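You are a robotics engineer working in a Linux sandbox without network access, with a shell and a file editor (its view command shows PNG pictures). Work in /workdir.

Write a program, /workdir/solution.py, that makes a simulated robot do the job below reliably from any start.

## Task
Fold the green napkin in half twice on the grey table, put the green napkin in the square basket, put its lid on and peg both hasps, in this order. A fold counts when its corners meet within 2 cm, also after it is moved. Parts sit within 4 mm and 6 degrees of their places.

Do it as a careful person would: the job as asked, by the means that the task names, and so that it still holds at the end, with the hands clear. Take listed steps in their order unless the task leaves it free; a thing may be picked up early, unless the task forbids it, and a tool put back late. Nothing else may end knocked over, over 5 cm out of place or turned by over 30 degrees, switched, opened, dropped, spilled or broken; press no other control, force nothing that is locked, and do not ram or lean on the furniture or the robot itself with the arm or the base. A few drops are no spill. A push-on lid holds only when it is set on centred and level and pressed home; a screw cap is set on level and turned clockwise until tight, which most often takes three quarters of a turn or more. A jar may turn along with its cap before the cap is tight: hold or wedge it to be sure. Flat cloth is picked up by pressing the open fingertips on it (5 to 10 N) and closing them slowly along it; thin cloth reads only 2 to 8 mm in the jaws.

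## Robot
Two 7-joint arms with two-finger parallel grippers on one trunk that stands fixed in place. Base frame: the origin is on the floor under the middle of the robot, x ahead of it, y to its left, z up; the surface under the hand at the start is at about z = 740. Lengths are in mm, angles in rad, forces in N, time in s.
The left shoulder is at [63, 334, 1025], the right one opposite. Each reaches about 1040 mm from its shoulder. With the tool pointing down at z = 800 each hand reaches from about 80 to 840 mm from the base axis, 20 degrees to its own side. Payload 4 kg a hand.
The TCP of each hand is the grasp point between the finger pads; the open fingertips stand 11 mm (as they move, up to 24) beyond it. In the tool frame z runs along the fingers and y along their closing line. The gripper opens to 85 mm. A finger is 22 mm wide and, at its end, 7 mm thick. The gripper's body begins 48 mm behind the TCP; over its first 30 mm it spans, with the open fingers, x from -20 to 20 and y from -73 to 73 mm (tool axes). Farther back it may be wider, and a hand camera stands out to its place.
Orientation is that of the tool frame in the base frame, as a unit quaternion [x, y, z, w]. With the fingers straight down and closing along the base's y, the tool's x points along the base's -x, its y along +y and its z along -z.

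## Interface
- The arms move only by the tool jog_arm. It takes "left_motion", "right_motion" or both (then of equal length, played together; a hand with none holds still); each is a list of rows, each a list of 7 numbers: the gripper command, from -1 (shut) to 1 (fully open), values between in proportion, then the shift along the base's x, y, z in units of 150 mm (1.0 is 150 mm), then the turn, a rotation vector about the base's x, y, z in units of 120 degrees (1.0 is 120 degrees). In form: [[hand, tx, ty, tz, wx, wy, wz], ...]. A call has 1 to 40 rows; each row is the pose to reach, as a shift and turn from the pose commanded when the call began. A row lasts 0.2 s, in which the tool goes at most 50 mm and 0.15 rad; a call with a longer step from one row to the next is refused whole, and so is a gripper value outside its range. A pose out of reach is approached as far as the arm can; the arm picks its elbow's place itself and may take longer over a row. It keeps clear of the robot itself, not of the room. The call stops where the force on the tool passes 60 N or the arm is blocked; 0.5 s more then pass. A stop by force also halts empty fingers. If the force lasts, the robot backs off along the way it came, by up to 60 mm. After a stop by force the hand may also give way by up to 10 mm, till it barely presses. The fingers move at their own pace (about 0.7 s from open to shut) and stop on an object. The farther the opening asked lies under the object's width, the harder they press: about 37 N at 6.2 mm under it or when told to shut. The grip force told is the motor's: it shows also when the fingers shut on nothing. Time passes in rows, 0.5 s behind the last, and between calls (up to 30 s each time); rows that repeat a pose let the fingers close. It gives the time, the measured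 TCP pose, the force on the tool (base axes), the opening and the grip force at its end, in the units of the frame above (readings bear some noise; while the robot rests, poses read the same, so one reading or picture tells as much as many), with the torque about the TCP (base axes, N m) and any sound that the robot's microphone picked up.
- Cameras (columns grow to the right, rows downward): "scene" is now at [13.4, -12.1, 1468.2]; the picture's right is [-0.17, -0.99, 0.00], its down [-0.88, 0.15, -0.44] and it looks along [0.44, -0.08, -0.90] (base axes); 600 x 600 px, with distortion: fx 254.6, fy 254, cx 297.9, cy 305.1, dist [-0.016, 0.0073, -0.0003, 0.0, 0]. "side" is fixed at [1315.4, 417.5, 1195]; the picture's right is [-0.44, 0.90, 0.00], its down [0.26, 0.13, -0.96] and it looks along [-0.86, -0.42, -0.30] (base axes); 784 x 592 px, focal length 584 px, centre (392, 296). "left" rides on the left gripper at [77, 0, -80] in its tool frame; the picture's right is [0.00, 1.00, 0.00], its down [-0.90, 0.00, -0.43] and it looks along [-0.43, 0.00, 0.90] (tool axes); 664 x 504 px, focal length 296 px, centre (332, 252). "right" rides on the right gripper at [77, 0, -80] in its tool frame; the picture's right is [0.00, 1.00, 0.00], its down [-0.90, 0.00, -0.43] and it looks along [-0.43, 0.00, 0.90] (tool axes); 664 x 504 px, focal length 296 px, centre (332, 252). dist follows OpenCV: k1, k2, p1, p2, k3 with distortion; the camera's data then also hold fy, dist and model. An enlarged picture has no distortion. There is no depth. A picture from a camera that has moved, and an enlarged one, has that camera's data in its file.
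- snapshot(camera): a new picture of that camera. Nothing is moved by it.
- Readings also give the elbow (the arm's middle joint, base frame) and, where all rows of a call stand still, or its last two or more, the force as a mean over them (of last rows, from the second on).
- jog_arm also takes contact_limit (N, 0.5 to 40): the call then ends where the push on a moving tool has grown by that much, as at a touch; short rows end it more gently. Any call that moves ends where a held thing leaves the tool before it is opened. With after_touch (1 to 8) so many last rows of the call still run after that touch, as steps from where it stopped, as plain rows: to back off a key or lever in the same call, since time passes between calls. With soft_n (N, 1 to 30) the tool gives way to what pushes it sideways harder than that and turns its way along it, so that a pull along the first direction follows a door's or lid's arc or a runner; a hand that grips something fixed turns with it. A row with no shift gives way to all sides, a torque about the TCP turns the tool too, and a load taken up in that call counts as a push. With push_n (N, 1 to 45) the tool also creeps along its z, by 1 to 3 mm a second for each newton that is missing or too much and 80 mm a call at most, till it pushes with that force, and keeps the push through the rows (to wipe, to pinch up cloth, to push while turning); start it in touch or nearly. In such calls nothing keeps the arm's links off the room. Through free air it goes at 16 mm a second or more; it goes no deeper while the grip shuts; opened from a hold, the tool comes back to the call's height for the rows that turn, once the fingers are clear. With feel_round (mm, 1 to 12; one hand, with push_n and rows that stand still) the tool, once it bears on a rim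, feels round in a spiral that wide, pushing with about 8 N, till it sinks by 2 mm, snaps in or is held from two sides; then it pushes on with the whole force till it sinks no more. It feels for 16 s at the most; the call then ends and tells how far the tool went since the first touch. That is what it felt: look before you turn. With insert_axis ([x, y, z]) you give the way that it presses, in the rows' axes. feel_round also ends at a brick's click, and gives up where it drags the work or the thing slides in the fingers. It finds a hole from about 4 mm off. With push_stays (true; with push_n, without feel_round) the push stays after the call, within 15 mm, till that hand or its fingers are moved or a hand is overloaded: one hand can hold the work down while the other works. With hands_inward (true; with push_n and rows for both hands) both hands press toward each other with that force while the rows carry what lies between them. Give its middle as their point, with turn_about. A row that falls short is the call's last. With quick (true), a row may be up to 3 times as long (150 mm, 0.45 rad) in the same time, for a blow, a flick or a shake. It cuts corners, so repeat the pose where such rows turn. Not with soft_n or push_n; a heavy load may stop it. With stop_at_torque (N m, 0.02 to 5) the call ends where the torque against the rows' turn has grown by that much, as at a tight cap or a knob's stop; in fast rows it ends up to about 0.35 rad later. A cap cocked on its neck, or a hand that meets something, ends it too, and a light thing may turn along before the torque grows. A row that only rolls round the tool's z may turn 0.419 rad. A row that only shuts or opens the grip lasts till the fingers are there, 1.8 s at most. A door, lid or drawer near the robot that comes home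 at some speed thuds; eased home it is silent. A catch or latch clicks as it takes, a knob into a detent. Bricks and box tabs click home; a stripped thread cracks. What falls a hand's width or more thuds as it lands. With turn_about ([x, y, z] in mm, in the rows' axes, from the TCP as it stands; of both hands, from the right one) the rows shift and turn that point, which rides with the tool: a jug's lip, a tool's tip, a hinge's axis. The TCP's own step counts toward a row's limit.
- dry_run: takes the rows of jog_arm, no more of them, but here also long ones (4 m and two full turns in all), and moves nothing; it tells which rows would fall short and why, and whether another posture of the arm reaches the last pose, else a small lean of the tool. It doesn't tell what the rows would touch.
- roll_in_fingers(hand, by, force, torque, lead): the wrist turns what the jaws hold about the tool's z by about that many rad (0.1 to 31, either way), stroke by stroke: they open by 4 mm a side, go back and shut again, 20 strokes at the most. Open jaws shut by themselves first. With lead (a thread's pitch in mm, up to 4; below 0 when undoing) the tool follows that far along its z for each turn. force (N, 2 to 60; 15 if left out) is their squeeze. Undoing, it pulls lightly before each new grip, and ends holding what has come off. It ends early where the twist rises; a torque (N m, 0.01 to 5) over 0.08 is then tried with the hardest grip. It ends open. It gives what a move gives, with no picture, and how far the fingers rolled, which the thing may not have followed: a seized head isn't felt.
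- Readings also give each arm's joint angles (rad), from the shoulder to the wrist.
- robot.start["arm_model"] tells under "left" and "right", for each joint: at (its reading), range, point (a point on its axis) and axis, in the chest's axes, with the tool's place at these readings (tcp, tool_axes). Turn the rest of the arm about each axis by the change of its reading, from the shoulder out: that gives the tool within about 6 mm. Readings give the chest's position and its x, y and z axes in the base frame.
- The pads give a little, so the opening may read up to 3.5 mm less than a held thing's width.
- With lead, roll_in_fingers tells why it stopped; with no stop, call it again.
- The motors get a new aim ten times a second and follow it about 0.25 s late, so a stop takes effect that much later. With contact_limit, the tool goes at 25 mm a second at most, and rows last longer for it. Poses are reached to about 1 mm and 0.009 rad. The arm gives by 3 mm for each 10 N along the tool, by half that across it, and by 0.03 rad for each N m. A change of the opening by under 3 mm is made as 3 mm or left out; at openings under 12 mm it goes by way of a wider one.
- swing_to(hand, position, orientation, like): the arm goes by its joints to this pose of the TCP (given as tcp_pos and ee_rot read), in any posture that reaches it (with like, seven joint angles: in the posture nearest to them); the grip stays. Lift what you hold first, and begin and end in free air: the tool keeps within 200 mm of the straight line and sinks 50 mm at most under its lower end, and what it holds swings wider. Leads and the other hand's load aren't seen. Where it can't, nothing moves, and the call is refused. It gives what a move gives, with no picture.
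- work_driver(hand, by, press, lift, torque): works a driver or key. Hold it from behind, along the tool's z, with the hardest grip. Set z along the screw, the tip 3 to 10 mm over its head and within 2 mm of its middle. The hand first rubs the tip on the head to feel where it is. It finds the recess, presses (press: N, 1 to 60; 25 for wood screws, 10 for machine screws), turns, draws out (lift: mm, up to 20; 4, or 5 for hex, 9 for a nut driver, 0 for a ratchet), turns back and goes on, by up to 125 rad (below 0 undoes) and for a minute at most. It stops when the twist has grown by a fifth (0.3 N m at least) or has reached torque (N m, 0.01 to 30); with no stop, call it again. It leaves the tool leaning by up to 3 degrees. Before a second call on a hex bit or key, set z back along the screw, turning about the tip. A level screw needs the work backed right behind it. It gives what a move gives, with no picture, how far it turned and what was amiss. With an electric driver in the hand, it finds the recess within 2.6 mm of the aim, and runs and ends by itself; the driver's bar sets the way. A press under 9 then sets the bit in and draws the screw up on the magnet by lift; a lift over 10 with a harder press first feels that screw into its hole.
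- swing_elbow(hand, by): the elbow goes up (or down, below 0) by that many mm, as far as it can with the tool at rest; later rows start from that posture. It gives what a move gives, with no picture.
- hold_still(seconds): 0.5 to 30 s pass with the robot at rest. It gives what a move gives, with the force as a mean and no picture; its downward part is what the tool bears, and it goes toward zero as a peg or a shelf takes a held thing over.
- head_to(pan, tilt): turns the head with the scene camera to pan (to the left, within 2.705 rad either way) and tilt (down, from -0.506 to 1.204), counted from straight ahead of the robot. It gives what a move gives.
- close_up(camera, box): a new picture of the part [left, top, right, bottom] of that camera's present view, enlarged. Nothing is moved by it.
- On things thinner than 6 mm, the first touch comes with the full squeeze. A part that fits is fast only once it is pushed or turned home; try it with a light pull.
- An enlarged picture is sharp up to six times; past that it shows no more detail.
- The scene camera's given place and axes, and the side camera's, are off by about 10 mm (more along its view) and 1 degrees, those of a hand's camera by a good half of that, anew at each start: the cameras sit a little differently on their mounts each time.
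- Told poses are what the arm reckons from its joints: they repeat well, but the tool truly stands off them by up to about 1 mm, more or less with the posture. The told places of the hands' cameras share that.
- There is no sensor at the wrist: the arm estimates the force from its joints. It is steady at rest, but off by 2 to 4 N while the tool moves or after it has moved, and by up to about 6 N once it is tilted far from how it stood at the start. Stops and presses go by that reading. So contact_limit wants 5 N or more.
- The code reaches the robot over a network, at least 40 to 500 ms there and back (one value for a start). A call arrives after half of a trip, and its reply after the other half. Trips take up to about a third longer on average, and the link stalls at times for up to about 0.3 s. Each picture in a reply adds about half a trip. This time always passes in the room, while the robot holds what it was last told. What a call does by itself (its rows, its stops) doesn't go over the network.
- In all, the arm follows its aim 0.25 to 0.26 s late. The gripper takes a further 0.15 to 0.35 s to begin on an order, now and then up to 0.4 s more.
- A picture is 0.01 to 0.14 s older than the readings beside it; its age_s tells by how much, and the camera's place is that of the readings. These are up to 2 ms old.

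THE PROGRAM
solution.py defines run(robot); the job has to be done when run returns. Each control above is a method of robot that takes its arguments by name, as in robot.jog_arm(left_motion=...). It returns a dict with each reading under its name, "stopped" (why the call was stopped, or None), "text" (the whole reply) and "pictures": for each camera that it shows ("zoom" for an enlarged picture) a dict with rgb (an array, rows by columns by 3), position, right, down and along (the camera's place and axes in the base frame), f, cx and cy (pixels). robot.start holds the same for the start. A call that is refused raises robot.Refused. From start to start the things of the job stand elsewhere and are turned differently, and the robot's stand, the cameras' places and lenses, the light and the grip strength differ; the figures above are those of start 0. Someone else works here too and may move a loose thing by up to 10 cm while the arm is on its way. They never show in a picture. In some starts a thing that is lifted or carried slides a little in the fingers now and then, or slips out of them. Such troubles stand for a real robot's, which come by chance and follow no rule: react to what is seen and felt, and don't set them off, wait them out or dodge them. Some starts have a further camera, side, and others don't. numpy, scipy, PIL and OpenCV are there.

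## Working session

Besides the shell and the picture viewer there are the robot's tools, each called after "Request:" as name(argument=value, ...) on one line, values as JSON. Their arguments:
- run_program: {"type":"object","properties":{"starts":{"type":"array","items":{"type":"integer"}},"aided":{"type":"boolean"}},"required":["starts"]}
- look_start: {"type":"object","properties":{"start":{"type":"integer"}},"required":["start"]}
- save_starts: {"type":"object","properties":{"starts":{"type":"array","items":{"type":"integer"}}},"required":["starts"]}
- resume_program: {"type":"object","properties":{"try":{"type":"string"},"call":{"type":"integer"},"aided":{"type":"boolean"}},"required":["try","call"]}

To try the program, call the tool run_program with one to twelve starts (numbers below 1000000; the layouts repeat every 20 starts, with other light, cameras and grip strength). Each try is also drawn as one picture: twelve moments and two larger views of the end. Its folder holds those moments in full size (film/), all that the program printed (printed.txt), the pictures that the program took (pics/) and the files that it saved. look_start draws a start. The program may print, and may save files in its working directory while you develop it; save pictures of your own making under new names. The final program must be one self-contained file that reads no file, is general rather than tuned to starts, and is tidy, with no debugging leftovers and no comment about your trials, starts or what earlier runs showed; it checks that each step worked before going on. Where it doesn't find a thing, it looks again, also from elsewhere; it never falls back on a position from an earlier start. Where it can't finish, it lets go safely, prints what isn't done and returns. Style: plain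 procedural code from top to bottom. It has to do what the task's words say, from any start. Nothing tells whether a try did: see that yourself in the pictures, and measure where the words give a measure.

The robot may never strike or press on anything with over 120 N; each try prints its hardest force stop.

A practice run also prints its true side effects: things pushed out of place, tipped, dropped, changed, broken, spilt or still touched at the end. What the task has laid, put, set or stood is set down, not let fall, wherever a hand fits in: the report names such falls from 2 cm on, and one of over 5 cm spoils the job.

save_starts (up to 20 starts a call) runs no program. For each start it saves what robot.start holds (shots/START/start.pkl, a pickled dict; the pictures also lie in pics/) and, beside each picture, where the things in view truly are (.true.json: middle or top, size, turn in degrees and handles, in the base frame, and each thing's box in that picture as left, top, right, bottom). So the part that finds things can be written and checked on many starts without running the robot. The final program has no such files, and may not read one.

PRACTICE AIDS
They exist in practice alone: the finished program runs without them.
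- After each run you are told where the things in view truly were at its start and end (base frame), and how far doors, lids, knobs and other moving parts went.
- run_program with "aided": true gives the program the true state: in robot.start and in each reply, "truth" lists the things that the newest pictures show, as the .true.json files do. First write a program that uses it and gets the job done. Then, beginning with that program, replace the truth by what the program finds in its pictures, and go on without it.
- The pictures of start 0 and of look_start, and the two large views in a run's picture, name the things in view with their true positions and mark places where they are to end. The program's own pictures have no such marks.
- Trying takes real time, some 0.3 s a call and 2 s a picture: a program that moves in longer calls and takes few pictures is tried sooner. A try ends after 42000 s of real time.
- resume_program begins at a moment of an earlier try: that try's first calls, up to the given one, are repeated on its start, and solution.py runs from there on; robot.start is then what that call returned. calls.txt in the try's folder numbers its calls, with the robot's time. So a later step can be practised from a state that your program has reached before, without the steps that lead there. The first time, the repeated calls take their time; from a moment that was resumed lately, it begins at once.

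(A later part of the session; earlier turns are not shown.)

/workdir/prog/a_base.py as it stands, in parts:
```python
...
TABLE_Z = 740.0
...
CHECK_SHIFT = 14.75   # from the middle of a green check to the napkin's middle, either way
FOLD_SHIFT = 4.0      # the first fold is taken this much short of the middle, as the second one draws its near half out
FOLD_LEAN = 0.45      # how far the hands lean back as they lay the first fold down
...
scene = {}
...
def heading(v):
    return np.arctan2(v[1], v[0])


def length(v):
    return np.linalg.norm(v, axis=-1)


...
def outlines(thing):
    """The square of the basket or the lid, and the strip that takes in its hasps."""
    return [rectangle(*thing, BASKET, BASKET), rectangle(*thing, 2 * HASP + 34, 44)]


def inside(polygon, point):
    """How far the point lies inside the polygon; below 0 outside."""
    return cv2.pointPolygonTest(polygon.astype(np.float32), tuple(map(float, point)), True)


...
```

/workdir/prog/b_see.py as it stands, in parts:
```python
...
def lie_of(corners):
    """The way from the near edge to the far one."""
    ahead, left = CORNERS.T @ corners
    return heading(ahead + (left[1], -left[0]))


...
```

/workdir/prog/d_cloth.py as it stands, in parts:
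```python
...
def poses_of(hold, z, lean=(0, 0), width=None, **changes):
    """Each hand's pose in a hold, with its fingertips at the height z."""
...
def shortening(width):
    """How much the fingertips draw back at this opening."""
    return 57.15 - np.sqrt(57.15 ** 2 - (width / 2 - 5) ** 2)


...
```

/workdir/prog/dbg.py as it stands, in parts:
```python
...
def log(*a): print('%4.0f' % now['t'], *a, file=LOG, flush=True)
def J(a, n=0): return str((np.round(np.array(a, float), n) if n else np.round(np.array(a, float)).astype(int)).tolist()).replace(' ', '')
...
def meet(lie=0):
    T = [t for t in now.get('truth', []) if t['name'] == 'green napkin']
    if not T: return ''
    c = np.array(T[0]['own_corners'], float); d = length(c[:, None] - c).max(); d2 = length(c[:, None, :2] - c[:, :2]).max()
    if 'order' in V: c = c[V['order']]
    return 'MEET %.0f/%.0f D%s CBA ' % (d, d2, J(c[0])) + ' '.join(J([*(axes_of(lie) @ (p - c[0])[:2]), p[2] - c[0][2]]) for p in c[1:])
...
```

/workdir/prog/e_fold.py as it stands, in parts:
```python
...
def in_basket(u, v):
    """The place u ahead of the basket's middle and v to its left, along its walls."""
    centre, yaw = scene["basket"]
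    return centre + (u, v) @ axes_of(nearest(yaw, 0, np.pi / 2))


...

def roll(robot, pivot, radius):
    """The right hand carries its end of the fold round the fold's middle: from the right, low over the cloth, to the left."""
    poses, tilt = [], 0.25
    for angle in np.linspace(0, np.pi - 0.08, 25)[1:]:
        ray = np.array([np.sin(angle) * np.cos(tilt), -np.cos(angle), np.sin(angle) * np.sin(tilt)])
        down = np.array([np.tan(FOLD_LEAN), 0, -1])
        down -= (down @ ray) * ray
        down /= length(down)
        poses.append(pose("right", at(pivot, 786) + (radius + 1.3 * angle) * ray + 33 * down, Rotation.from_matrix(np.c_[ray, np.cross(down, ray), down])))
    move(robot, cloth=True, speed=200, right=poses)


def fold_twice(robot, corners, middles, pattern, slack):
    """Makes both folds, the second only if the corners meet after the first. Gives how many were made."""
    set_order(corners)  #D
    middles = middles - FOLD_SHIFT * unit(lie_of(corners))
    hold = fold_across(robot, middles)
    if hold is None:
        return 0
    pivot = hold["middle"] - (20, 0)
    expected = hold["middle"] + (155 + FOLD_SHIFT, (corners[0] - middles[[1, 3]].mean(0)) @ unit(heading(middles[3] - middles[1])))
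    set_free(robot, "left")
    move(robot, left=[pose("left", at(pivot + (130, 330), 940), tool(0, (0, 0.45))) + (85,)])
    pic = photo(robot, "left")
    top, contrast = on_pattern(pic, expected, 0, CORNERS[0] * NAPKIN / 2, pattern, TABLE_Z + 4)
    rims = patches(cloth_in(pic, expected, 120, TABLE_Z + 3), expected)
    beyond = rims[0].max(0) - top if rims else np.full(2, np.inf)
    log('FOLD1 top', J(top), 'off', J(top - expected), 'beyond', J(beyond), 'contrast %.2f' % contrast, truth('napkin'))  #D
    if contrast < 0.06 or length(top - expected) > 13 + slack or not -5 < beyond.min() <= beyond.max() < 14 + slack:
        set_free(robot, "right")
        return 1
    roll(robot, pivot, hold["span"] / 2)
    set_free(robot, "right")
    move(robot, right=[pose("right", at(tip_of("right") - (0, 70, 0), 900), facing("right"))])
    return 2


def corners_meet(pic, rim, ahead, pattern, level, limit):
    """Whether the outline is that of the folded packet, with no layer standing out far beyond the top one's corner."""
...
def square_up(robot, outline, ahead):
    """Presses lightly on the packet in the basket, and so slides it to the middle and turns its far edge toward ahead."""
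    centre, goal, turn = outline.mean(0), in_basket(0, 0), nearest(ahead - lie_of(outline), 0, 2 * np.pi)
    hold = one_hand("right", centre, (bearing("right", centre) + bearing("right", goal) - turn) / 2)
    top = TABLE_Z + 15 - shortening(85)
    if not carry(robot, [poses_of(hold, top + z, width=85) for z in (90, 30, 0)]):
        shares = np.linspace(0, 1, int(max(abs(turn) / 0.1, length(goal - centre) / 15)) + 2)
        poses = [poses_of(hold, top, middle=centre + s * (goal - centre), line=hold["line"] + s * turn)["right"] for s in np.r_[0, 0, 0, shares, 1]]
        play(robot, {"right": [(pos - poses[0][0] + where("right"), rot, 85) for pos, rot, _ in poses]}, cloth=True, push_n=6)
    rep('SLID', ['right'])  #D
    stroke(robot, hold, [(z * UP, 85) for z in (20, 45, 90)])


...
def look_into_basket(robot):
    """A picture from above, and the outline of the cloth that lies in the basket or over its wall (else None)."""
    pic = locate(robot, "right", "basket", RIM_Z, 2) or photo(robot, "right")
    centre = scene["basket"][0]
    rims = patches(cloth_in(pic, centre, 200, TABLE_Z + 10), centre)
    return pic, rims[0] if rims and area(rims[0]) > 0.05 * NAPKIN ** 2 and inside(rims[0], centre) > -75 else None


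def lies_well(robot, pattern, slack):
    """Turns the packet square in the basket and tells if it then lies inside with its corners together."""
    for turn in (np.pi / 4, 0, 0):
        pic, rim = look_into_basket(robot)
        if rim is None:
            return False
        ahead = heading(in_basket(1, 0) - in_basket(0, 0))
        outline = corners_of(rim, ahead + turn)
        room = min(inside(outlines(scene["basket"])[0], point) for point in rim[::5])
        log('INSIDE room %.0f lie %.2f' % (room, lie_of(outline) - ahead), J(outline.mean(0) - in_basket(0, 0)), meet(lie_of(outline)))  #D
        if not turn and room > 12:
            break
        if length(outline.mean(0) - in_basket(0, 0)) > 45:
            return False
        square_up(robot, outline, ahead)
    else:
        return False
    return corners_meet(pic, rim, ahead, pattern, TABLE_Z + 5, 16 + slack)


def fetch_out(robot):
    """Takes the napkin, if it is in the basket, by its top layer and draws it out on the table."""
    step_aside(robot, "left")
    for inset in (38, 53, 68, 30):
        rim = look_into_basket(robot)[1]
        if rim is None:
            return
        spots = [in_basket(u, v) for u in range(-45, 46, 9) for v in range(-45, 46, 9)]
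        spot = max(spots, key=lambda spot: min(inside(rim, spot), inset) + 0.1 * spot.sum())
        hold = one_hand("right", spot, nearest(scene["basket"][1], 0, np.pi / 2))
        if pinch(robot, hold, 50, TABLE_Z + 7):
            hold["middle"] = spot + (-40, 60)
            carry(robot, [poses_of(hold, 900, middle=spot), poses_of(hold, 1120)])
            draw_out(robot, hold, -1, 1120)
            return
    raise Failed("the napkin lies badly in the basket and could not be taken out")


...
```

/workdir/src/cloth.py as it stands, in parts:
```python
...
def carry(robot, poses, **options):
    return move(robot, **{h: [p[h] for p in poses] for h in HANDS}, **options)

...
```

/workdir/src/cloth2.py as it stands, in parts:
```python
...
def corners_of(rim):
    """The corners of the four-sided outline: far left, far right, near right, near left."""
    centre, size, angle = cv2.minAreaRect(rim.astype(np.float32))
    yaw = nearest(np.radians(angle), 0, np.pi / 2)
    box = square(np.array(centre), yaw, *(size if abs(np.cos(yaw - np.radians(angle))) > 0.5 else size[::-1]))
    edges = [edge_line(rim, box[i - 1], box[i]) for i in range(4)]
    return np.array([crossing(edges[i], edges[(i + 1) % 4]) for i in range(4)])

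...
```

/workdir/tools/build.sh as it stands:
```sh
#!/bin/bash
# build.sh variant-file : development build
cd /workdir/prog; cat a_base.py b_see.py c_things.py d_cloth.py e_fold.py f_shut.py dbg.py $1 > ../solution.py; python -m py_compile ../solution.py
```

```bash
cd /workdir; cat > /tmp/bias.py <<'EOF'
import re,glob,numpy as np,collections
R=collections.defaultdict(list); K=collections.defaultdict(list)
for run in ('065','066','067','068','069','070','071','072','073','080'):
  for d in sorted(glob.glob(f'/workdir/runs/{run}_*')):
    try: L=open(d+'/log.txt').read().split('\n')
    except: continue
    for a,b in zip(L,L[1:]):
        if ' SHAPE ' in a and ' FLAT ' in b and ' T [[' in a:
            T=np.array([p[:2] for p in eval(re.search(r' T (\[\[.*?\]\])',a)[1])],float)
            miss=eval(re.search(r'missing (\[.*?\])',b)[1]); C=np.array(eval(re.search(r'(\[\[.*\]\])',b)[1]),float); p=tuple(eval(b.split()[-1]))
            if max(map(abs,miss))>=9: continue
            T=np.array([T[np.linalg.norm(T-c,axis=1).argmin()] for c in C])
            R[p].append((C-T)); K[p].append(miss)
for p in R:
    e=np.array(R[p]); print(p,len(e),'mean err',e.mean((0,1)).round(1),'sd',e.mean(1).std(0).round(1),'per corner',e.mean(0).round(1).tolist(),'miss',np.mean(K[p],0).round(1))
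EOF
python /tmp/bias.py; for r in 071 072 073 080; do for d in runs/${r}_*; do grep -hE "FLAT|FOLD1|PACKET" $d/log.txt | grep -B1 -A1 FOLD1 | grep -v '^--' | awk -v d=${d#runs/} '/FLAT/{p=$NF; m=$4} /FOLD1/{f=$0; sub(/.*off/,"off",f); sub(/contrast [0-9.]*/,"",f); gsub(/,74[0-9]\]/,"]",f)} /PACKET/{g=$0; sub(/.*lie/,"lie",g); if (p=="[-15,-15]") print d,m,f,g}'; done; done | cut -c1-230
```

```text
(15, 15) 81 mean err [-1.2  0.7] sd [1.2 1.3] per corner [[-1.9, -0.8], [-2.6, 1.6], [-0.3, 2.1], [0.1, 0.1]] miss [ 1.6  0.2  2.2  2.4 -0.  -0.   1.2 -0.6]
(-15, 15) 15 mean err [-1.  -0.9] sd [0.7 1. ] per corner [[-3.2, -1.3], [-0.4, 0.1], [-0.9, 0.1], [0.5, -2.5]] miss [ 0.1  2.7  2.3  0.9  0.5  0.1 -0.7 -0.9]
(15, -15) 22 mean err [-0.1  1.1] sd [1.3 1.1] per corner [[-2.0, 1.2], [-0.2, 1.8], [1.6, 1.0], [0.2, 0.1]] miss [ 1.6  2.   0.9  3.5 -0.3 -0.4  1.4  0.4]
(-15, -15) 17 mean err [-0.1 -0.3] sd [1.2 1.1] per corner [[-1.9, -1.0], [-0.7, 1.2], [1.3, 0.8], [0.9, -2.2]] miss [ 1.2  1.8  1.6  0.6  0.5 -0.4 -0.1  0.2]
071_start1 [2,3,2,3,0,1,0,0] off [-4,2] beyond [5,2]  T [[638,254],[632,253],[638,-102],[633,-97]] top29 lie 0.01 tip -3 beyond [7,9] MEET 21/20 D[631,254,741] CBA [6,2,1] [1,-5,4] [16,-12,5]
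071_start10 [0,0,0,0,0,0,0,0] off [-3,0] beyond [1,3]  T [[609,209],[608,209],[611,-146],[611,-144]] top26 lie 0.01 tip -3 beyond [4,9] MEET 20/20 D[603,213,741] CBA [2,1,3] [4,-4,3] [17,-10,2]
072_start105 [1,1,6,0,0,-1,-1,0] off [-1,3] beyond [2,2]  T [[701,152],[699,151],[695,-201],[699,-205]] top25 lie 0.00 tip -4 beyond [4,5] MEET 12/12 D[697,153,741] CBA [1,2,1] [0,-2,2] [6,-9,1]
072_start106 [2,1,-1,0,0,0,0,1] off [-7,8] beyond [7,3]  T [[581,213],[580,203],[570,-152],[576,-123]] top31 lie 0.04 tip -0 beyond [16,1] MEET 17/14 D[580,204,741] CBA [1,10,1] [-5,3,14] [-11,8,11]
072_start116 [2,1,1,0,0,-1,-1,1] off [0,1] beyond [2,3]  T [[654,314],[652,314],[652,-42],[653,-41]] top26 lie -0.01 tip -3 beyond [4,9] MEET 15/13 D[650,316,741] CBA [1,0,1] [-2,-5,2] [8,-10,8]
073_start117 [1,3,5,0,2,1,-1,1] off [0,2] beyond [3,1]  T [[632,276],[623,275],[629,-82],[630,-73]] top25 lie -0.00 tip -4 beyond [3,6] MEET 21/20 D[617,280,741] CBA [9,2,1] [6,-4,9] [19,-7,7]
080_start106 [1,6,0,0,1,1,1,0] off [-3,6] beyond [3,6]  T [[587,211],[575,215],[591,-143],[586,-139]] top26 lie 0.03 tip -6 beyond [6,10] MEET 27/26 D[573,218,741] CBA [8,-2,2] [3,-10,9] [22,-14,8]
080_start121 [0,1,1,0,1,0,2,-1] off [2,1] beyond [2,3]  T [[640,252],[637,251],[636,-105],[637,-102]] top26 lie -0.02 tip -2 beyond [6,7] MEET 18/17 D[630,256,741] CBA [3,3,1] [1,0,2] [16,-7,4]
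080_start122 [2,0,1,1,1,-1,-1,1] off [-2,1] beyond [4,3]  T [[600,189],[598,187],[599,-169],[600,-168]] top26 lie -0.00 tip -2 beyond [3,6] MEET 11/10 D[598,187,741] CBA [2,2,1] [-2,-2,2] [8,-5,4]
080_start125 [2,1,2,-1,3,-1,-1,0] off [-2,2] beyond [3,3]  T [[700,152],[700,151],[699,-203],[700,-205]] top25 lie -0.02 tip -3 beyond [6,5] MEET 14/13 D[698,153,741] CBA [0,1,1] [1,-3,1] [10,-7,6]
```

```bash
cd /workdir; cat > /tmp/mv.py <<'EOF'
import re,glob,numpy as np,collections
R=collections.defaultdict(list)
for run in ('071','072','073','080'):
  for d in sorted(glob.glob(f'/workdir/runs/{run}_*')):
    L=open(d+'/log.txt').read().split('\n'); f1=None; n=0
    for l in L:
        if ' HOLD ' in l: n+=1
        if ' FLAT ' in l: flat=l
        if 'FOLD1' in l: f1=l
        if 'PACKET' in l and f1 and 'MEET' in l:
            p=tuple(eval(flat.split()[-1])); T=np.array([q[:2] for q in eval(re.search(r' T (\[\[.*?\]\])',f1)[1])],float)
            # order known from flat truth
            S=[x for x in L[:L.index(f1)] if ' SHAPE ' in x][-1]; T0=np.array([q[:2] for q in eval(re.search(r' T (\[\[.*?\]\])',S)[1])],float)
            C=np.array(eval(re.search(r'(\[\[.*\]\])',flat)[1]),float); o=[np.linalg.norm(T0-C[i],axis=1).argmin() for i in (3,0,1,2)]
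            T=T[o]; D=np.array(eval(re.search(r' D(\[.*?\])',l)[1]))[:2]; rel=np.array([eval(x) for x in l.split('CBA ')[1].split()])
            lie=float(re.search(r'lie (-?[\d.]+)',l)[1]); ax=np.array([[np.cos(lie),np.sin(lie)],[-np.sin(lie),np.cos(lie)]])
            P=np.vstack([D,D+rel[:,:2]@ax])
            mid=(T[0]+T[3])/2
            print(d.split('/')[-1],p,o,'n',n,'f1 C-D',(T[1]-T[0]).astype(int),'B-A',(T[2]-T[3]).astype(int),'moved D',(P[0]-T[0]).round().astype(int),'C',(P[1]-T[1]).round().astype(int),'A-D0',(P[3]-T[0]).round().astype(int),'B-C0',(P[2]-T[1]).round().astype(int),'zA',rel[2,2],re.search(r'MEET \d+',l)[0],'x %d y %d'%tuple(mid))
            R[p].append(np.r_[T[1]-T[0],T[2]-T[3],P[0]-T[0],P[1]-T[1],P[3]-T[0],P[2]-T[1]]); f1=None
for p in R: print(p,len(R[p]),np.median(R[p],0).round(1),np.std(R[p],0).round(1))
EOF
python /tmp/mv.py | sort -k2,3 -s | cut -c1-200
```

```text
071_start1 (-15, -15) [np.int64(1), np.int64(0), np.int64(3), np.int64(2)] n 3 f1 C-D [6 1] B-A [-5  5] moved D [-1  1] C [-1  2] A-D0 [ 15 -11] B-C0 [-6 -5] zA 5 MEET 21 x 635 y 75
071_start10 (-15, -15) [np.int64(1), np.int64(0), np.int64(3), np.int64(2)] n 4 f1 C-D [1 0] B-A [0 2] moved D [-5  4] C [-4  5] A-D0 [12 -6] B-C0 [-2  0] zA 2 MEET 20 x 609 y 31
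072_start105 (-15, -15) [np.int64(1), np.int64(0), np.int64(3), np.int64(2)] n 3 f1 C-D [2 1] B-A [ 4 -4] moved D [-2  2] C [-3  3] A-D0 [ 4 -7] B-C0 [-4 -1] zA 1 MEET 12 x 697 y -25
072_start106 (-15, -15) [np.int64(1), np.int64(0), np.int64(3), np.int64(2)] n 8 f1 C-D [ 1 10] B-A [ 6 29] moved D [0 1] C [0 1] A-D0 [-11   9] B-C0 [-6 -6] zA 11 MEET 17 x 575 y 25
072_start116 (-15, -15) [np.int64(1), np.int64(0), np.int64(3), np.int64(2)] n 3 f1 C-D [2 0] B-A [1 1] moved D [-2  2] C [-3  2] A-D0 [ 6 -8] B-C0 [-6 -3] zA 8 MEET 15 x 652 y 136
073_start117 (-15, -15) [np.int64(1), np.int64(0), np.int64(3), np.int64(2)] n 3 f1 C-D [9 1] B-A [1 9] moved D [-6  5] C [-6  6] A-D0 [13 -2] B-C0 [-9  0] zA 7 MEET 21 x 626 y 96
080_start106 (-15, -15) [np.int64(1), np.int64(0), np.int64(3), np.int64(2)] n 2 f1 C-D [12 -4] B-A [-5  4] moved D [-2  3] C [-6  5] A-D0 [ 20 -10] B-C0 [-11  -3] zA 8 MEET 27 x 583 y 36
080_start121 (-15, -15) [np.int64(1), np.int64(0), np.int64(3), np.int64(2)] n 3 f1 C-D [3 1] B-A [1 3] moved D [-7  5] C [-7  7] A-D0 [ 9 -2] B-C0 [-9  4] zA 4 MEET 18 x 636 y 73
080_start122 (-15, -15) [np.int64(1), np.int64(0), np.int64(3), np.int64(2)] n 3 f1 C-D [2 2] B-A [1 1] moved D [0 0] C [0 0] A-D0 [ 8 -5] B-C0 [-4 -4] zA 4 MEET 11 x 598 y 9
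080_start125 (-15, -15) [np.int64(1), np.int64(0), np.int64(3), np.int64(2)] n 3 f1 C-D [0 1] B-A [ 1 -2] moved D [-2  2] C [-2  2] A-D0 [ 8 -5] B-C0 [-1 -2] zA 6 MEET 14 x 699 y -26
071_start15 (-15, 15) [np.int64(2), np.int64(1), np.int64(0), np.int64(3)] n 4 f1 C-D [3 2] B-A [-2  7] moved D [-4  3] C [-5  5] A-D0 [ 7 -5] B-C0 [-9  5] zA 8 MEET 19 x 640 y 107
072_start106 (-15, 15) [np.int64(2), np.int64(1), np.int64(0), np.int64(3)] n 4 f1 C-D [ 2 -2] B-A [ 2 -4] moved D [-5  5] C [-5  6] A-D0 [  7 -11] B-C0 [-5 12] zA 0 MEET 23 x 588 y 32
072_start103 (15, -15) [np.int64(0), np.int64(3), np.int64(2), np.int64(1)] n 5 f1 C-D [6 2] B-A [2 0] moved D [0 0] C [0 0] A-D0 [13 -9] B-C0 [-5  2] zA 2 MEET 18 x 585 y 68
072_start111 (15, -15) [np.int64(0), np.int64(3), np.int64(2), np.int64(1)] n 5 f1 C-D [ 0 -7] B-A [-1  3] moved D [-1  1] C [-2  5] A-D0 [ 5 -7] B-C0 [-6 12] zA 4 MEET 17 x 589 y 115
071_start17 (15, 15) [np.int64(3), np.int64(2), np.int64(1), np.int64(0)] n 3 f1 C-D [2 2] B-A [2 1] moved D [-2  4] C [-3  4] A-D0 [ 7 -3] B-C0 [-5 -3] zA 2 MEET 12 x 628 y 96
071_start24 (15, 15) [np.int64(3), np.int64(2), np.int64(1), np.int64(0)] n 5 f1 C-D [-2  5] B-A [3 1] moved D [-3  4] C [-3  3] A-D0 [9 0] B-C0 [1 0] zA 5 MEET 17 x 698 y 92
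071_start4 (15, 15) [np.int64(3), np.int64(2), np.int64(1), np.int64(0)] n 5 f1 C-D [2 5] B-A [8 2] moved D [-2  2] C [-2  3] A-D0 [10  2] B-C0 [-2  1] zA 5 MEET 13 x 694 y 89
071_start64 (15, 15) [np.int64(3), np.int64(2), np.int64(1), np.int64(0)] n 3 f1 C-D [1 4] B-A [0 2] moved D [-3  4] C [-4  4] A-D0 [10  4] B-C0 [-2  1] zA 5 MEET 14 x 699 y 90
071_start8 (15, 15) [np.int64(3), np.int64(2), np.int64(1), np.int64(0)] n 3 f1 C-D [-4  1] B-A [-2  3] moved D [0 0] C [0 1] A-D0 [ 8 -8] B-C0 [ 1 -7] zA 5 MEET 16 x 662 y 26
071_start9 (15, 15) [np.int64(3), np.int64(2), np.int64(1), np.int64(0)] n 2 f1 C-D [-2  3] B-A [-1  6] moved D [-1  3] C [-3  4] A-D0 [10  6] B-C0 [-1  3] zA 2 MEET 15 x 670 y 47
072_start102 (15, 15) [np.int64(3), np.int64(2), np.int64(1), np.int64(0)] n 5 f1 C-D [4 7] B-A [2 3] moved D [0 1] C [-2  2] A-D0 [9 2] B-C0 [-5 -5] zA 3 MEET 10 x 597 y 5
072_start107 (15, 15) [np.int64(3), np.int64(2), np.int64(1), np.int64(0)] n 3 f1 C-D [0 9] B-A [2 8] moved D [-1  1] C [-1  0] A-D0 [ 8 -3] B-C0 [ -3 -13] zA 5 MEET 16 x 622 y 1
072_start113 (15, 15) [np.int64(3), np.int64(2), np.int64(1), np.int64(0)] n 5 f1 C-D [1 3] B-A [4 0] moved D [-3  3] C [-4  4] A-D0 [ 8 -3] B-C0 [-1 -3] zA 5 MEET 16 x 697 y 60
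072_start114 (15, 15) [np.int64(3), np.int64(2), np.int64(1), np.int64(0)] n 7 f1 C-D [-1  4] B-A [4 1] moved D [-4  3] C [-4  4] A-D0 [ 7 -5] B-C0 [ 1 -8] zA 1 MEET 18 x 621 y 75
072_start119 (15, 15) [np.int64(3), np.int64(2), np.int64(1), np.int64(0)] n 3 f1 C-D [-2  4] B-A [5 2] moved D [1 1] C [0 1] A-D0 [ 3 -3] B-C0 [-1 -5] zA 4 MEET 10 x 696 y -99
073_start100 (15, 15) [np.int64(3), np.int64(2), np.int64(1), np.int64(0)] n 3 f1 C-D [5 3] B-A [1 2] moved D [-1  0] C [-2  1] A-D0 [12  1] B-C0 [-3 -2] zA 5 MEET 14 x 588 y 21
073_start103 (15, 15) [np.int64(3), np.int64(2), np.int64(1), np.int64(0)] n 4 f1 C-D [-4  1] B-A [0 4] moved D [-1  1] C [-2  2] A-D0 [8 5] B-C0 [1 4] zA 3 MEET 14 x 588 y 64
073_start106 (15, 15) [np.int64(3), np.int64(2), np.int64(1), np.int64(0)] n 4 f1 C-D [1 8] B-A [3 3] moved D [-3  3] C [-3  3] A-D0 [6 3] B-C0 [-2 -6] zA 4 MEET 11 x 587 y 28
073_start107 (15, 15) [np.int64(3), np.int64(2), np.int64(1), np.int64(0)] n 4 f1 C-D [-2  1] B-A [2 0] moved D [-1  1] C [-1  2] A-D0 [11  3] B-C0 [3 6] zA 5 MEET 15 x 621 y 0
073_start109 (15, 15) [np.int64(3), np.int64(2), np.int64(1), np.int64(0)] n 3 f1 C-D [-2  2] B-A [0 3] moved D [-3  4] C [-3  4] A-D0 [5 5] B-C0 [-5  5] zA 3 MEET 12 x 673 y 48
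073_start111 (15, 15) [np.int64(3), np.int64(2), np.int64(1), np.int64(0)] n 6 f1 C-D [5 5] B-A [4 0] moved D [-2  2] C [-2  2] A-D0 [5 4] B-C0 [-7  1] zA 2 MEET 8 x 585 y 112
073_start112 (15, 15) [np.int64(3), np.int64(2), np.int64(1), np.int64(0)] n 3 f1 C-D [5 7] B-A [1 2] moved D [-4  4] C [-5  4] A-D0 [11  8] B-C0 [-3  0] zA 4 MEET 16 x 697 y 143
073_start113 (15, 15) [np.int64(3), np.int64(2), np.int64(1), np.int64(0)] n 5 f1 C-D [2 2] B-A [ 1 -3] moved D [-3  5] C [-4  5] A-D0 [11  1] B-C0 [-1  4] zA 3 MEET 15 x 697 y 60
073_start118 (15, 15) [np.int64(3), np.int64(2), np.int64(1), np.int64(0)] n 4 f1 C-D [1 8] B-A [1 3] moved D [-3  4] C [-3  3] A-D0 [8 4] B-C0 [-2 -4] zA 5 MEET 13 x 689 y 74
073_start132 (15, 15) [np.int64(3), np.int64(2), np.int64(1), np.int64(0)] n 5 f1 C-D [2 7] B-A [11  5] moved D [0 0] C [1 1] A-D0 [7 0] B-C0 [-4 -1] zA 4 MEET 11 x 693 y 143
073_start136 (15, 15) [np.int64(3), np.int64(2), np.int64(1), np.int64(0)] n 4 f1 C-D [0 1] B-A [1 2] moved D [-6  5] C [-5  6] A-D0 [5 4] B-C0 [-5  4] zA 6 MEET 13 x 656 y 131
080_start100 (15, 15) [np.int64(3), np.int64(2), np.int64(1), np.int64(0)] n 2 f1 C-D [8 7] B-A [-1  4] moved D [7 9] C [-3  6] A-D0 [12  7] B-C0 [-7  2] zA 5 MEET 12 x 585 y 19
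080_start107 (15, 15) [np.int64(3), np.int64(2), np.int64(1), np.int64(0)] n 9 f1 C-D [0 2] B-A [ 1 -2] moved D [-3  3] C [-4  3] A-D0 [ 8 -1] B-C0 [-1  1] zA 3 MEET 13 x 622 y 4
080_start113 (15, 15) [np.int64(3), np.int64(2), np.int64(1), np.int64(0)] n 7 f1 C-D [4 3] B-A [2 1] moved D [-3  4] C [-3  4] A-D0 [13  1] B-C0 [-1  1] zA 1 MEET 16 x 697 y 58
080_start123 (15, 15) [np.int64(3), np.int64(2), np.int64(1), np.int64(0)] n 8 f1 C-D [ 1 -1] B-A [-1 -1] moved D [-3  4] C [-5  6] A-D0 [11  4] B-C0 [-1  8] zA 3 MEET 15 x 588 y 66
080_start124 (15, 15) [np.int64(3), np.int64(2), np.int64(1), np.int64(0)] n 3 f1 C-D [3 7] B-A [1 4] moved D [-2  3] C [-3  3] A-D0 [9 5] B-C0 [-4 -1] zA 5 MEET 12 x 698 y 93
080_start128 (15, 15) [np.int64(3), np.int64(2), np.int64(1), np.int64(0)] n 3 f1 C-D [5 4] B-A [2 2] moved D [-1  2] C [-2  2] A-D0 [9 1] B-C0 [-6 -1] zA 5 MEET 11 x 659 y 22
080_start129 (15, 15) [np.int64(3), np.int64(2), np.int64(1), np.int64(0)] n 3 f1 C-D [0 2] B-A [2 3] moved D [-4  4] C [-4  4] A-D0 [4 3] B-C0 [-6  5] zA 2 MEET 11 x 670 y 49
080_start136 (15, 15) [np.int64(3), np.int64(2), np.int64(1), np.int64(0)] n 5 f1 C-D [3 5] B-A [2 9] moved D [0 2] C [0 1] A-D0 [4 3] B-C0 [-5 -2] zA 4 MEET 6 x 653 y 131
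(-15, -15) 10 [ 2.   1.   1.   2.5 -2.   2.  -3.   2.5  8.4 -5.5 -6.  -2.5] [3.7 3.3 3.2 8.8 2.3 1.6 2.3 2.2 8.  5.3 3.  2.8]
(15, -15) 2 [ 3.  -2.5  0.5  1.5 -0.5  0.5 -1.   2.5  9.  -8.1 -5.5  7. ] [3.  4.5 1.5 1.5 0.5 0.5 1.  2.5 4.  1.1 0.5 5. ]
(-15, 15) 2 [ 2.5  0.   0.   1.5 -4.5  4.  -5.   5.5  7.2 -7.9 -7.1  8.5] [0.5 2.  2.  5.5 0.5 1.  0.  0.5 0.2 2.9 1.9 3.5]
(15, 15) 30 [ 1.   4.   2.   2.  -2.   3.  -3.   3.   8.2  2.3 -2.  -0. ] [2.9 2.5 2.6 2.5 2.2 1.9 1.6 1.6 2.6 3.6 2.6 4.5]
```

```bash
cd /workdir; grep -hE "SHORT|REFUSED" runs/080_*/log.txt | cut -c1-200; for s in 100 121 122 125 128 129 136; do echo == $s; sed -n '/DONE folding/,$p' runs/080_start$s/log.txt | grep -E "touch|felt|PEG |EMPTY|overhole|KNOB|left the tool" | sed 's/wall=[0-9]* //; s/cam \[[^]]*\]//' | cut -c1-130; done
```

```text
 389 SHORT right [9.04 0.01] [746,-386,899] [-0.175, 1.124, -0.436, 0.527, 0.394, 1.536, -0.185] peg_hasp
== 100
 221 KNOB [0.3,-0.5]
 235 touch 0.4 l [461.5,42.3,781.7] F[2,2,-1] w26.0 g28 q7 -0.4
 249 KNOB [-0.1,0.3]
 264 touch 0.0 r [549.4,-336.9,833.3] F[-1,1,0] w25.5 g29 q7 -0.1
 277 EMPTY [[416.4,-367.8],[679.6,-307.6]] T [317,-258,760] -16/0 [328,-425,760] 2/0
 282 PEG [315.4,-258.3] shank [0,0]  T [317,-258,760] -16/0 [328,-425,760] 2/0
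 292 ## overhole p42 85.1/22.4 T [416,-369,834] -42/1 [328,-425,760] 2/0
 294 touch 13.7 r [415.7,-368.3,845.8] F[1,0,1] w22.4 g29 q7 -0.0
 305 felt -3.4 r [412.5,-364.3,828.7] F[0,1,0] w22.4 g29 q7 -0.1
 310 EMPTY [[674.1,-305.6]] T [413,-365,801] -43/0 [328,-425,760] 2/0
 316 PEG [326.9,-424.0] shank [0,0]  T [413,-365,801] -43/0 [328,-425,760] 2/0
 326 ## overhole p47 85.1/22.9 T [413,-365,801] -43/0 [676,-307,834] 19/0
 328 touch 11.3 r [674.6,-305.0,843.3] F[-1,1,0] w22.9 g29 q7 -0.0
 348 felt -3.6 r [674.7,-306.2,828.4] F[-1,0,1] w22.9 g29 q7 -0.0
 353 EMPTY [] T [413,-361,801] -44/0 [676,-307,801] 18/0
== 121
 245 KNOB [0.3,-0.1]
 259 touch 0.0 l [466.7,93.7,781.3] F[-1,-1,0] w25.6 g34 q7 -0.4
 274 KNOB [-0.3,0.6]
 288 touch 0.0 r [571.8,-276.6,833.3] F[0,-1,1] w25.6 g34 q7 0.0
 297 EMPTY [[438.7,-296.0],[706.1,-258.1]] T [336,-244,760] -10/0 [335,-392,760] 20/0
 302 PEG [336.1,-245.0] shank [0,0]  T [336,-244,760] -10/0 [335,-392,760] 20/0
 312 ## overhole p44 85.1/22.9 T [439,-296,834] -18/0 [335,-392,760] 20/0
 314 touch 12.6 r [438.5,-295.7,844.3] F[0,-1,-1] w22.9 g34 q7 -0.2
 334 felt -2.6 r [436.6,-298.3,829.1] F[0,-2,2] w22.9 g34 q7 -0.2
 340 EMPTY [[706.1,-264.9]] T [436,-298,801] -21/0 [335,-392,760] 20/0
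 345 PEG [334.6,-392.8] shank [0,0]  T [436,-298,801] -21/0 [335,-392,760] 20/0
 356 ## overhole p49 85.1/22.9 T [436,-298,801] -21/0 [705,-265,834] 37/0
 359 touch -2.5 r [706.3,-264.3,829.0] F[0,-2,2] w22.9 g34 q7 -0.1
 364 EMPTY [] T [436,-298,801] -21/0 [706,-264,801] 39/0
== 122
 242 KNOB [0.1,0.1]
 256 touch 0.2 l [449.4,28.3,781.5] F[1,-1,2] w25.6 g20 q7 -0.8
 270 KNOB [0.4,0.9]
 283 touch 0.6 r [472.3,-370.0,833.9] F[-1,1,0] w26.0 g20 q7 0.1
 295 EMPTY [[467.3,-505.3],[477.1,-235.5]] T [293,-307,760] -6/0 [299,-487,760] 36/0
 299 PEG [292.0,-307.0] shank [0,0]  T [293,-307,760] -6/0 [299,-487,760] 36/0
 309 ## overhole p44 85.2/22.8 T [477,-234,833] 3/0 [299,-487,760] 36/0
 310 touch 13.4 r [478.7,-234.9,845.4] F[2,0,0] w22.8 g20 q7 0.1
 322 felt 3.3 r [481.9,-232.5,835.3] F[0,-1,0] w22.4 g20 q7 0.1
 341 felt -1.2 r [483.6,-229.7,830.8] F[1,1,0] w22.4 g20 q7 0.1
 347 EMPTY [[460.2,-502.5]] T [478,-233,801] 3/0 [299,-487,760] 36/0
 351 PEG [298.5,-487.2] shank [0,0]  T [478,-233,801] 3/0 [299,-487,760] 36/0
 360 ## overhole p49 85.2/22.8 T [478,-233,801] 3/0 [461,-503,834] 19/1
 362 touch 12.3 r [459.3,-502.2,844.1] F[-1,0,0] w22.8 g20 q7 0.1
 382 felt -2.6 r [459.2,-502.5,829.2] F[-1,1,0] w22.8 g20 q7 0.1
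 386 EMPTY [] T [483,-235,801] 3/0 [460,-503,801] 19/0
== 125
 268 KNOB [1.1,-0.7]
 283 touch 0.7 l [512.0,-7.2,782.0] F[-2,0,2] w25.5 g23 q7 -0.3
 298 KNOB [0.6,0.5]
 314 touch 0.5 r [610.4,-372.3,833.8] F[0,2,1] w25.9 g23 q7 -0.0
 324 EMPTY [[476.2,-359.9],[745.1,-385.3]] T [406,-317,760] -2/0 [367,-448,760] 5/0
 330 PEG [405.5,-316.3] shank [0,0]  T [406,-317,760] -2/0 [367,-448,760] 5/0
 340 ## overhole p44 85.0/22.8 T [477,-360,834] -1/1 [367,-448,760] 5/0
 342 touch -3.3 r [476.4,-359.6,828.9] F[0,1,3] w22.8 g23 q7 -0.4
 348 EMPTY [[745.1,-385.7]] T [476,-360,801] -2/0 [367,-448,760] 5/0
 353 PEG [366.5,-446.3] shank [0,0]  T [476,-360,801] -2/0 [367,-448,760] 5/0
 364 ## overhole p49 85.0/22.8 T [476,-360,801] -2/0 [746,-386,835] 13/0
 366 touch 12.1 r [744.6,-386.1,844.4] F[1,1,0] w22.8 g23 q7 -0.2
 387 felt -3.2 r [745.8,-385.9,829.1] F[-2,-3,12] w22.8 g23 q7 -0.2
 392 EMPTY [] T [479,-364,801] -1/0 [747,-386,801] 13/0
== 128
 273 KNOB [0.1,0.6]
 287 touch 0.2 l [450.0,44.5,781.5] F[0,2,1] w25.6 g40 q7 -0.5
 302 KNOB [0.4,0.3]
 316 touch 8.8 r [497.5,-327.7,842.1] F[1,0,-2] w25.2 g40 q7 0.1
 329 felt -0.6 r [497.4,-334.3,832.7] F[-1,0,1] w25.6 g40 q7 0.1
 342 EMPTY [[366.1,-311.5],[632.0,-358.6]] T [292,-280,760] -16/0 [281,-406,760] 7/0
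 347 PEG [291.4,-281.5] shank [0,0]  T [292,-280,760] -16/0 [281,-406,760] 7/0
 357 ## overhole p44 85.2/22.8 T [366,-311,834] -25/1 [281,-406,760] 7/0
 360 touch -0.7 r [367.1,-311.8,830.3] F[0,-1,2] w22.8 g40 q7 -0.0
 366 EMPTY [[632.4,-358.5]] T [366,-311,801] -27/0 [281,-406,760] 7/0
 372 PEG [280.4,-406.8] shank [0,0]  T [366,-311,801] -27/0 [281,-406,760] 7/0
 383 ## overhole p49 85.2/22.8 T [366,-311,801] -27/0 [632,-358,834] 40/1
 385 touch -1.1 r [634.3,-358.4,830.3] F[1,-1,1] w22.8 g40 q7 0.1
 390 EMPTY [] T [366,-312,801] -27/0 [632,-357,801] 42/0
== 129
 268 KNOB [-1.0,0.3]
 282 touch 0.5 l [464.2,71.8,781.8] F[0,-1,-1] w25.7 g44 q7 -0.5
 297 KNOB [-0.1,1.7]
 312 touch 1.1 r [577.7,-291.9,834.4] F[-2,1,1] w26.1 g44 q7 0.0
 322 EMPTY [[443.6,-302.5],[712.9,-284.2]] T [343,-225,760] 31/0 [358,-392,760] 21/0
 327 PEG [343.6,-225.1] shank [0,0]  T [343,-225,760] 31/0 [358,-392,760] 21/0
 336 ## overhole p45 85.0/22.6 T [442,-302,834] 22/0 [358,-392,760] 21/0
 338 touch 14.0 r [442.6,-301.8,845.6] F[-1,1,2] w22.6 g43 q7 -0.2
 348 felt -2.6 r [438.8,-298.1,829.0] F[-1,1,2] w22.6 g44 q7 -0.3
 354 EMPTY [[707.9,-280.3]] T [439,-298,801] 21/0 [358,-392,760] 21/0
 359 PEG [359.1,-391.5] shank [0,0]  T [439,-298,801] 21/0 [358,-392,760] 21/0
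 370 ## overhole p50 85.0/22.6 T [439,-298,801] 21/0 [706,-281,834] 38/1
 372 touch 12.7 r [708.4,-280.9,844.5] F[-2,1,0] w22.6 g44 q7 -0.0
 393 felt -2.6 r [708.1,-280.6,829.2] F[0,1,0] w22.6 g44 q7 -0.0
 398 EMPTY [] T [437,-279,801] 17/0 [706,-280,801] 38/0
== 136
 347 KNOB [0.1,0.2]
 361 touch 0.3 l [450.2,154.8,781.6] F[-1,2,2] w25.9 g29 q7 -0.4
 375 KNOB [2.0,-0.1]
 388 touch 1.1 r [528.3,-207.2,834.4] F[-1,0,1] w25.5 g29 q7 0.1
 400 EMPTY [[394.2,-203.4],[664.1,-211.4]] T [319,-142,760] -25/0 [279,-260,760] 1/0
 405 PEG [320.5,-142.2] shank [0,0]  T [319,-142,760] -25/0 [279,-260,760] 1/0
 414 ## overhole p50 85.0/23.1 T [393,-204,834] -25/2 [279,-260,760] 1/0
 416 touch 13.8 r [395.0,-203.8,845.7] F[0,-2,3] w22.8 g29 q7 -0.2
 426 felt -2.6 r [390.7,-201.3,829.3] F[-1,-1,1] w22.8 g29 q7 -0.2
 432 EMPTY [[659.0,-211.3]] T [390,-202,801] -22/0 [279,-260,760] 1/0
 438 PEG [278.5,-261.0] shank [0,0]  T [390,-202,801] -22/0 [279,-260,760] 1/0
 449 ## overhole p55 85.0/22.8 T [390,-202,801] -22/0 [660,-211,833] -7/1
 452 touch -0.4 r [659.9,-211.1,830.8] F[0,0,2] w22.8 g29 q7 0.0
 456 EMPTY [] T [389,-202,801] -22/0 [659,-211,801] -4/0
```

```bash
cd /workdir; python - <<'EOF'
p='prog/e_fold.py'; s=open(p).read()
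def sub(a,b):
    global s
    assert s.count(a)==1,a
    s=s.replace(a,b)
sub('''def roll(robot, pivot, radius):
    """The right hand carries its end of the fold round the fold's middle: from the right, low over the cloth, to the left."""
    poses, tilt = [], 0.25
    for angle in np.linspace(0, np.pi - 0.08, 25)[1:]:''','''def roll(robot, pivot, radius, stretch):
    """The right hand carries its end of the fold round the fold's middle: from the right, low over the cloth, to the left."""
    poses, tilt = [], 0.25
    for angle in np.linspace(0, np.pi - 0.055, 25)[1:]:''')
sub('(radius + 1.3 * angle) * ray','(radius + stretch * angle / np.pi) * ray')
sub('roll(robot, pivot, hold["span"] / 2)','roll(robot, pivot, hold["span"] / 2, 2 if pattern[0] > 0 else 6.5)')
sub('''    top = TABLE_Z + 15 - shortening(85)
    if not carry(robot, [poses_of(hold, top + z, width=85) for z in (90, 30, 0)]):''','''    top = TABLE_Z + 12 - shortening(85)
    if not carry(robot, [poses_of(hold, top + z, width=85) for z in (90, 30, 0)]):''')
sub('for s in np.r_[0, 0, 0, shares, 1]]','for s in np.r_[[0] * 5, shares, 1]]')
sub('cloth=True, push_n=6)','cloth=True, push_n=7.5)')
a=s.index('def lies_well'); b=s.index('def fetch_out')
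s=s[:a]+'''def lies_well(robot, pattern, slack):
    """Turns the packet square in the basket and tells if it then lies inside with its corners together."""
    for turn, least in ((np.pi / 4, np.inf), (0, 12), (0, 6), (0, 2)):
        pic, rim = look_into_basket(robot)
        if rim is None:
            return False
        ahead = heading(in_basket(1, 0) - in_basket(0, 0))
        outline = corners_of(rim, ahead + turn)
        room = min(inside(outlines(scene["basket"])[0], point) for point in rim[::5])
        log('INSIDE room %.0f lie %.2f' % (room, lie_of(outline) - ahead), J(outline.mean(0) - in_basket(0, 0)), meet(lie_of(outline)))  #D
        if room > least:
            return corners_meet(pic, rim, ahead, pattern, TABLE_Z + 5, 16 + slack)
        if length(outline.mean(0) - in_basket(0, 0)) > 45:
            return False
        square_up(robot, outline, ahead)
    return False


'''+s[b:]
open(p,'w').write(s)
p='prog/a_base.py'; s=open(p).read()
sub('FOLD_SHIFT = 4.0 ','FOLD_SHIFT = 5.0 ')
open(p,'w').write(s)
EOF
echo "

def variant(k):
    return dict(limit=520)" > prog/v_b.py; tools/build.sh v_b.py; python tools/dry.py 0 1 5 2>&1 | tail -5
```

```text
0 t=409 done 3 lane 23 []
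1 t=407 done 3 lane 74 []
5 t=408 done 3 lane -28 []
```

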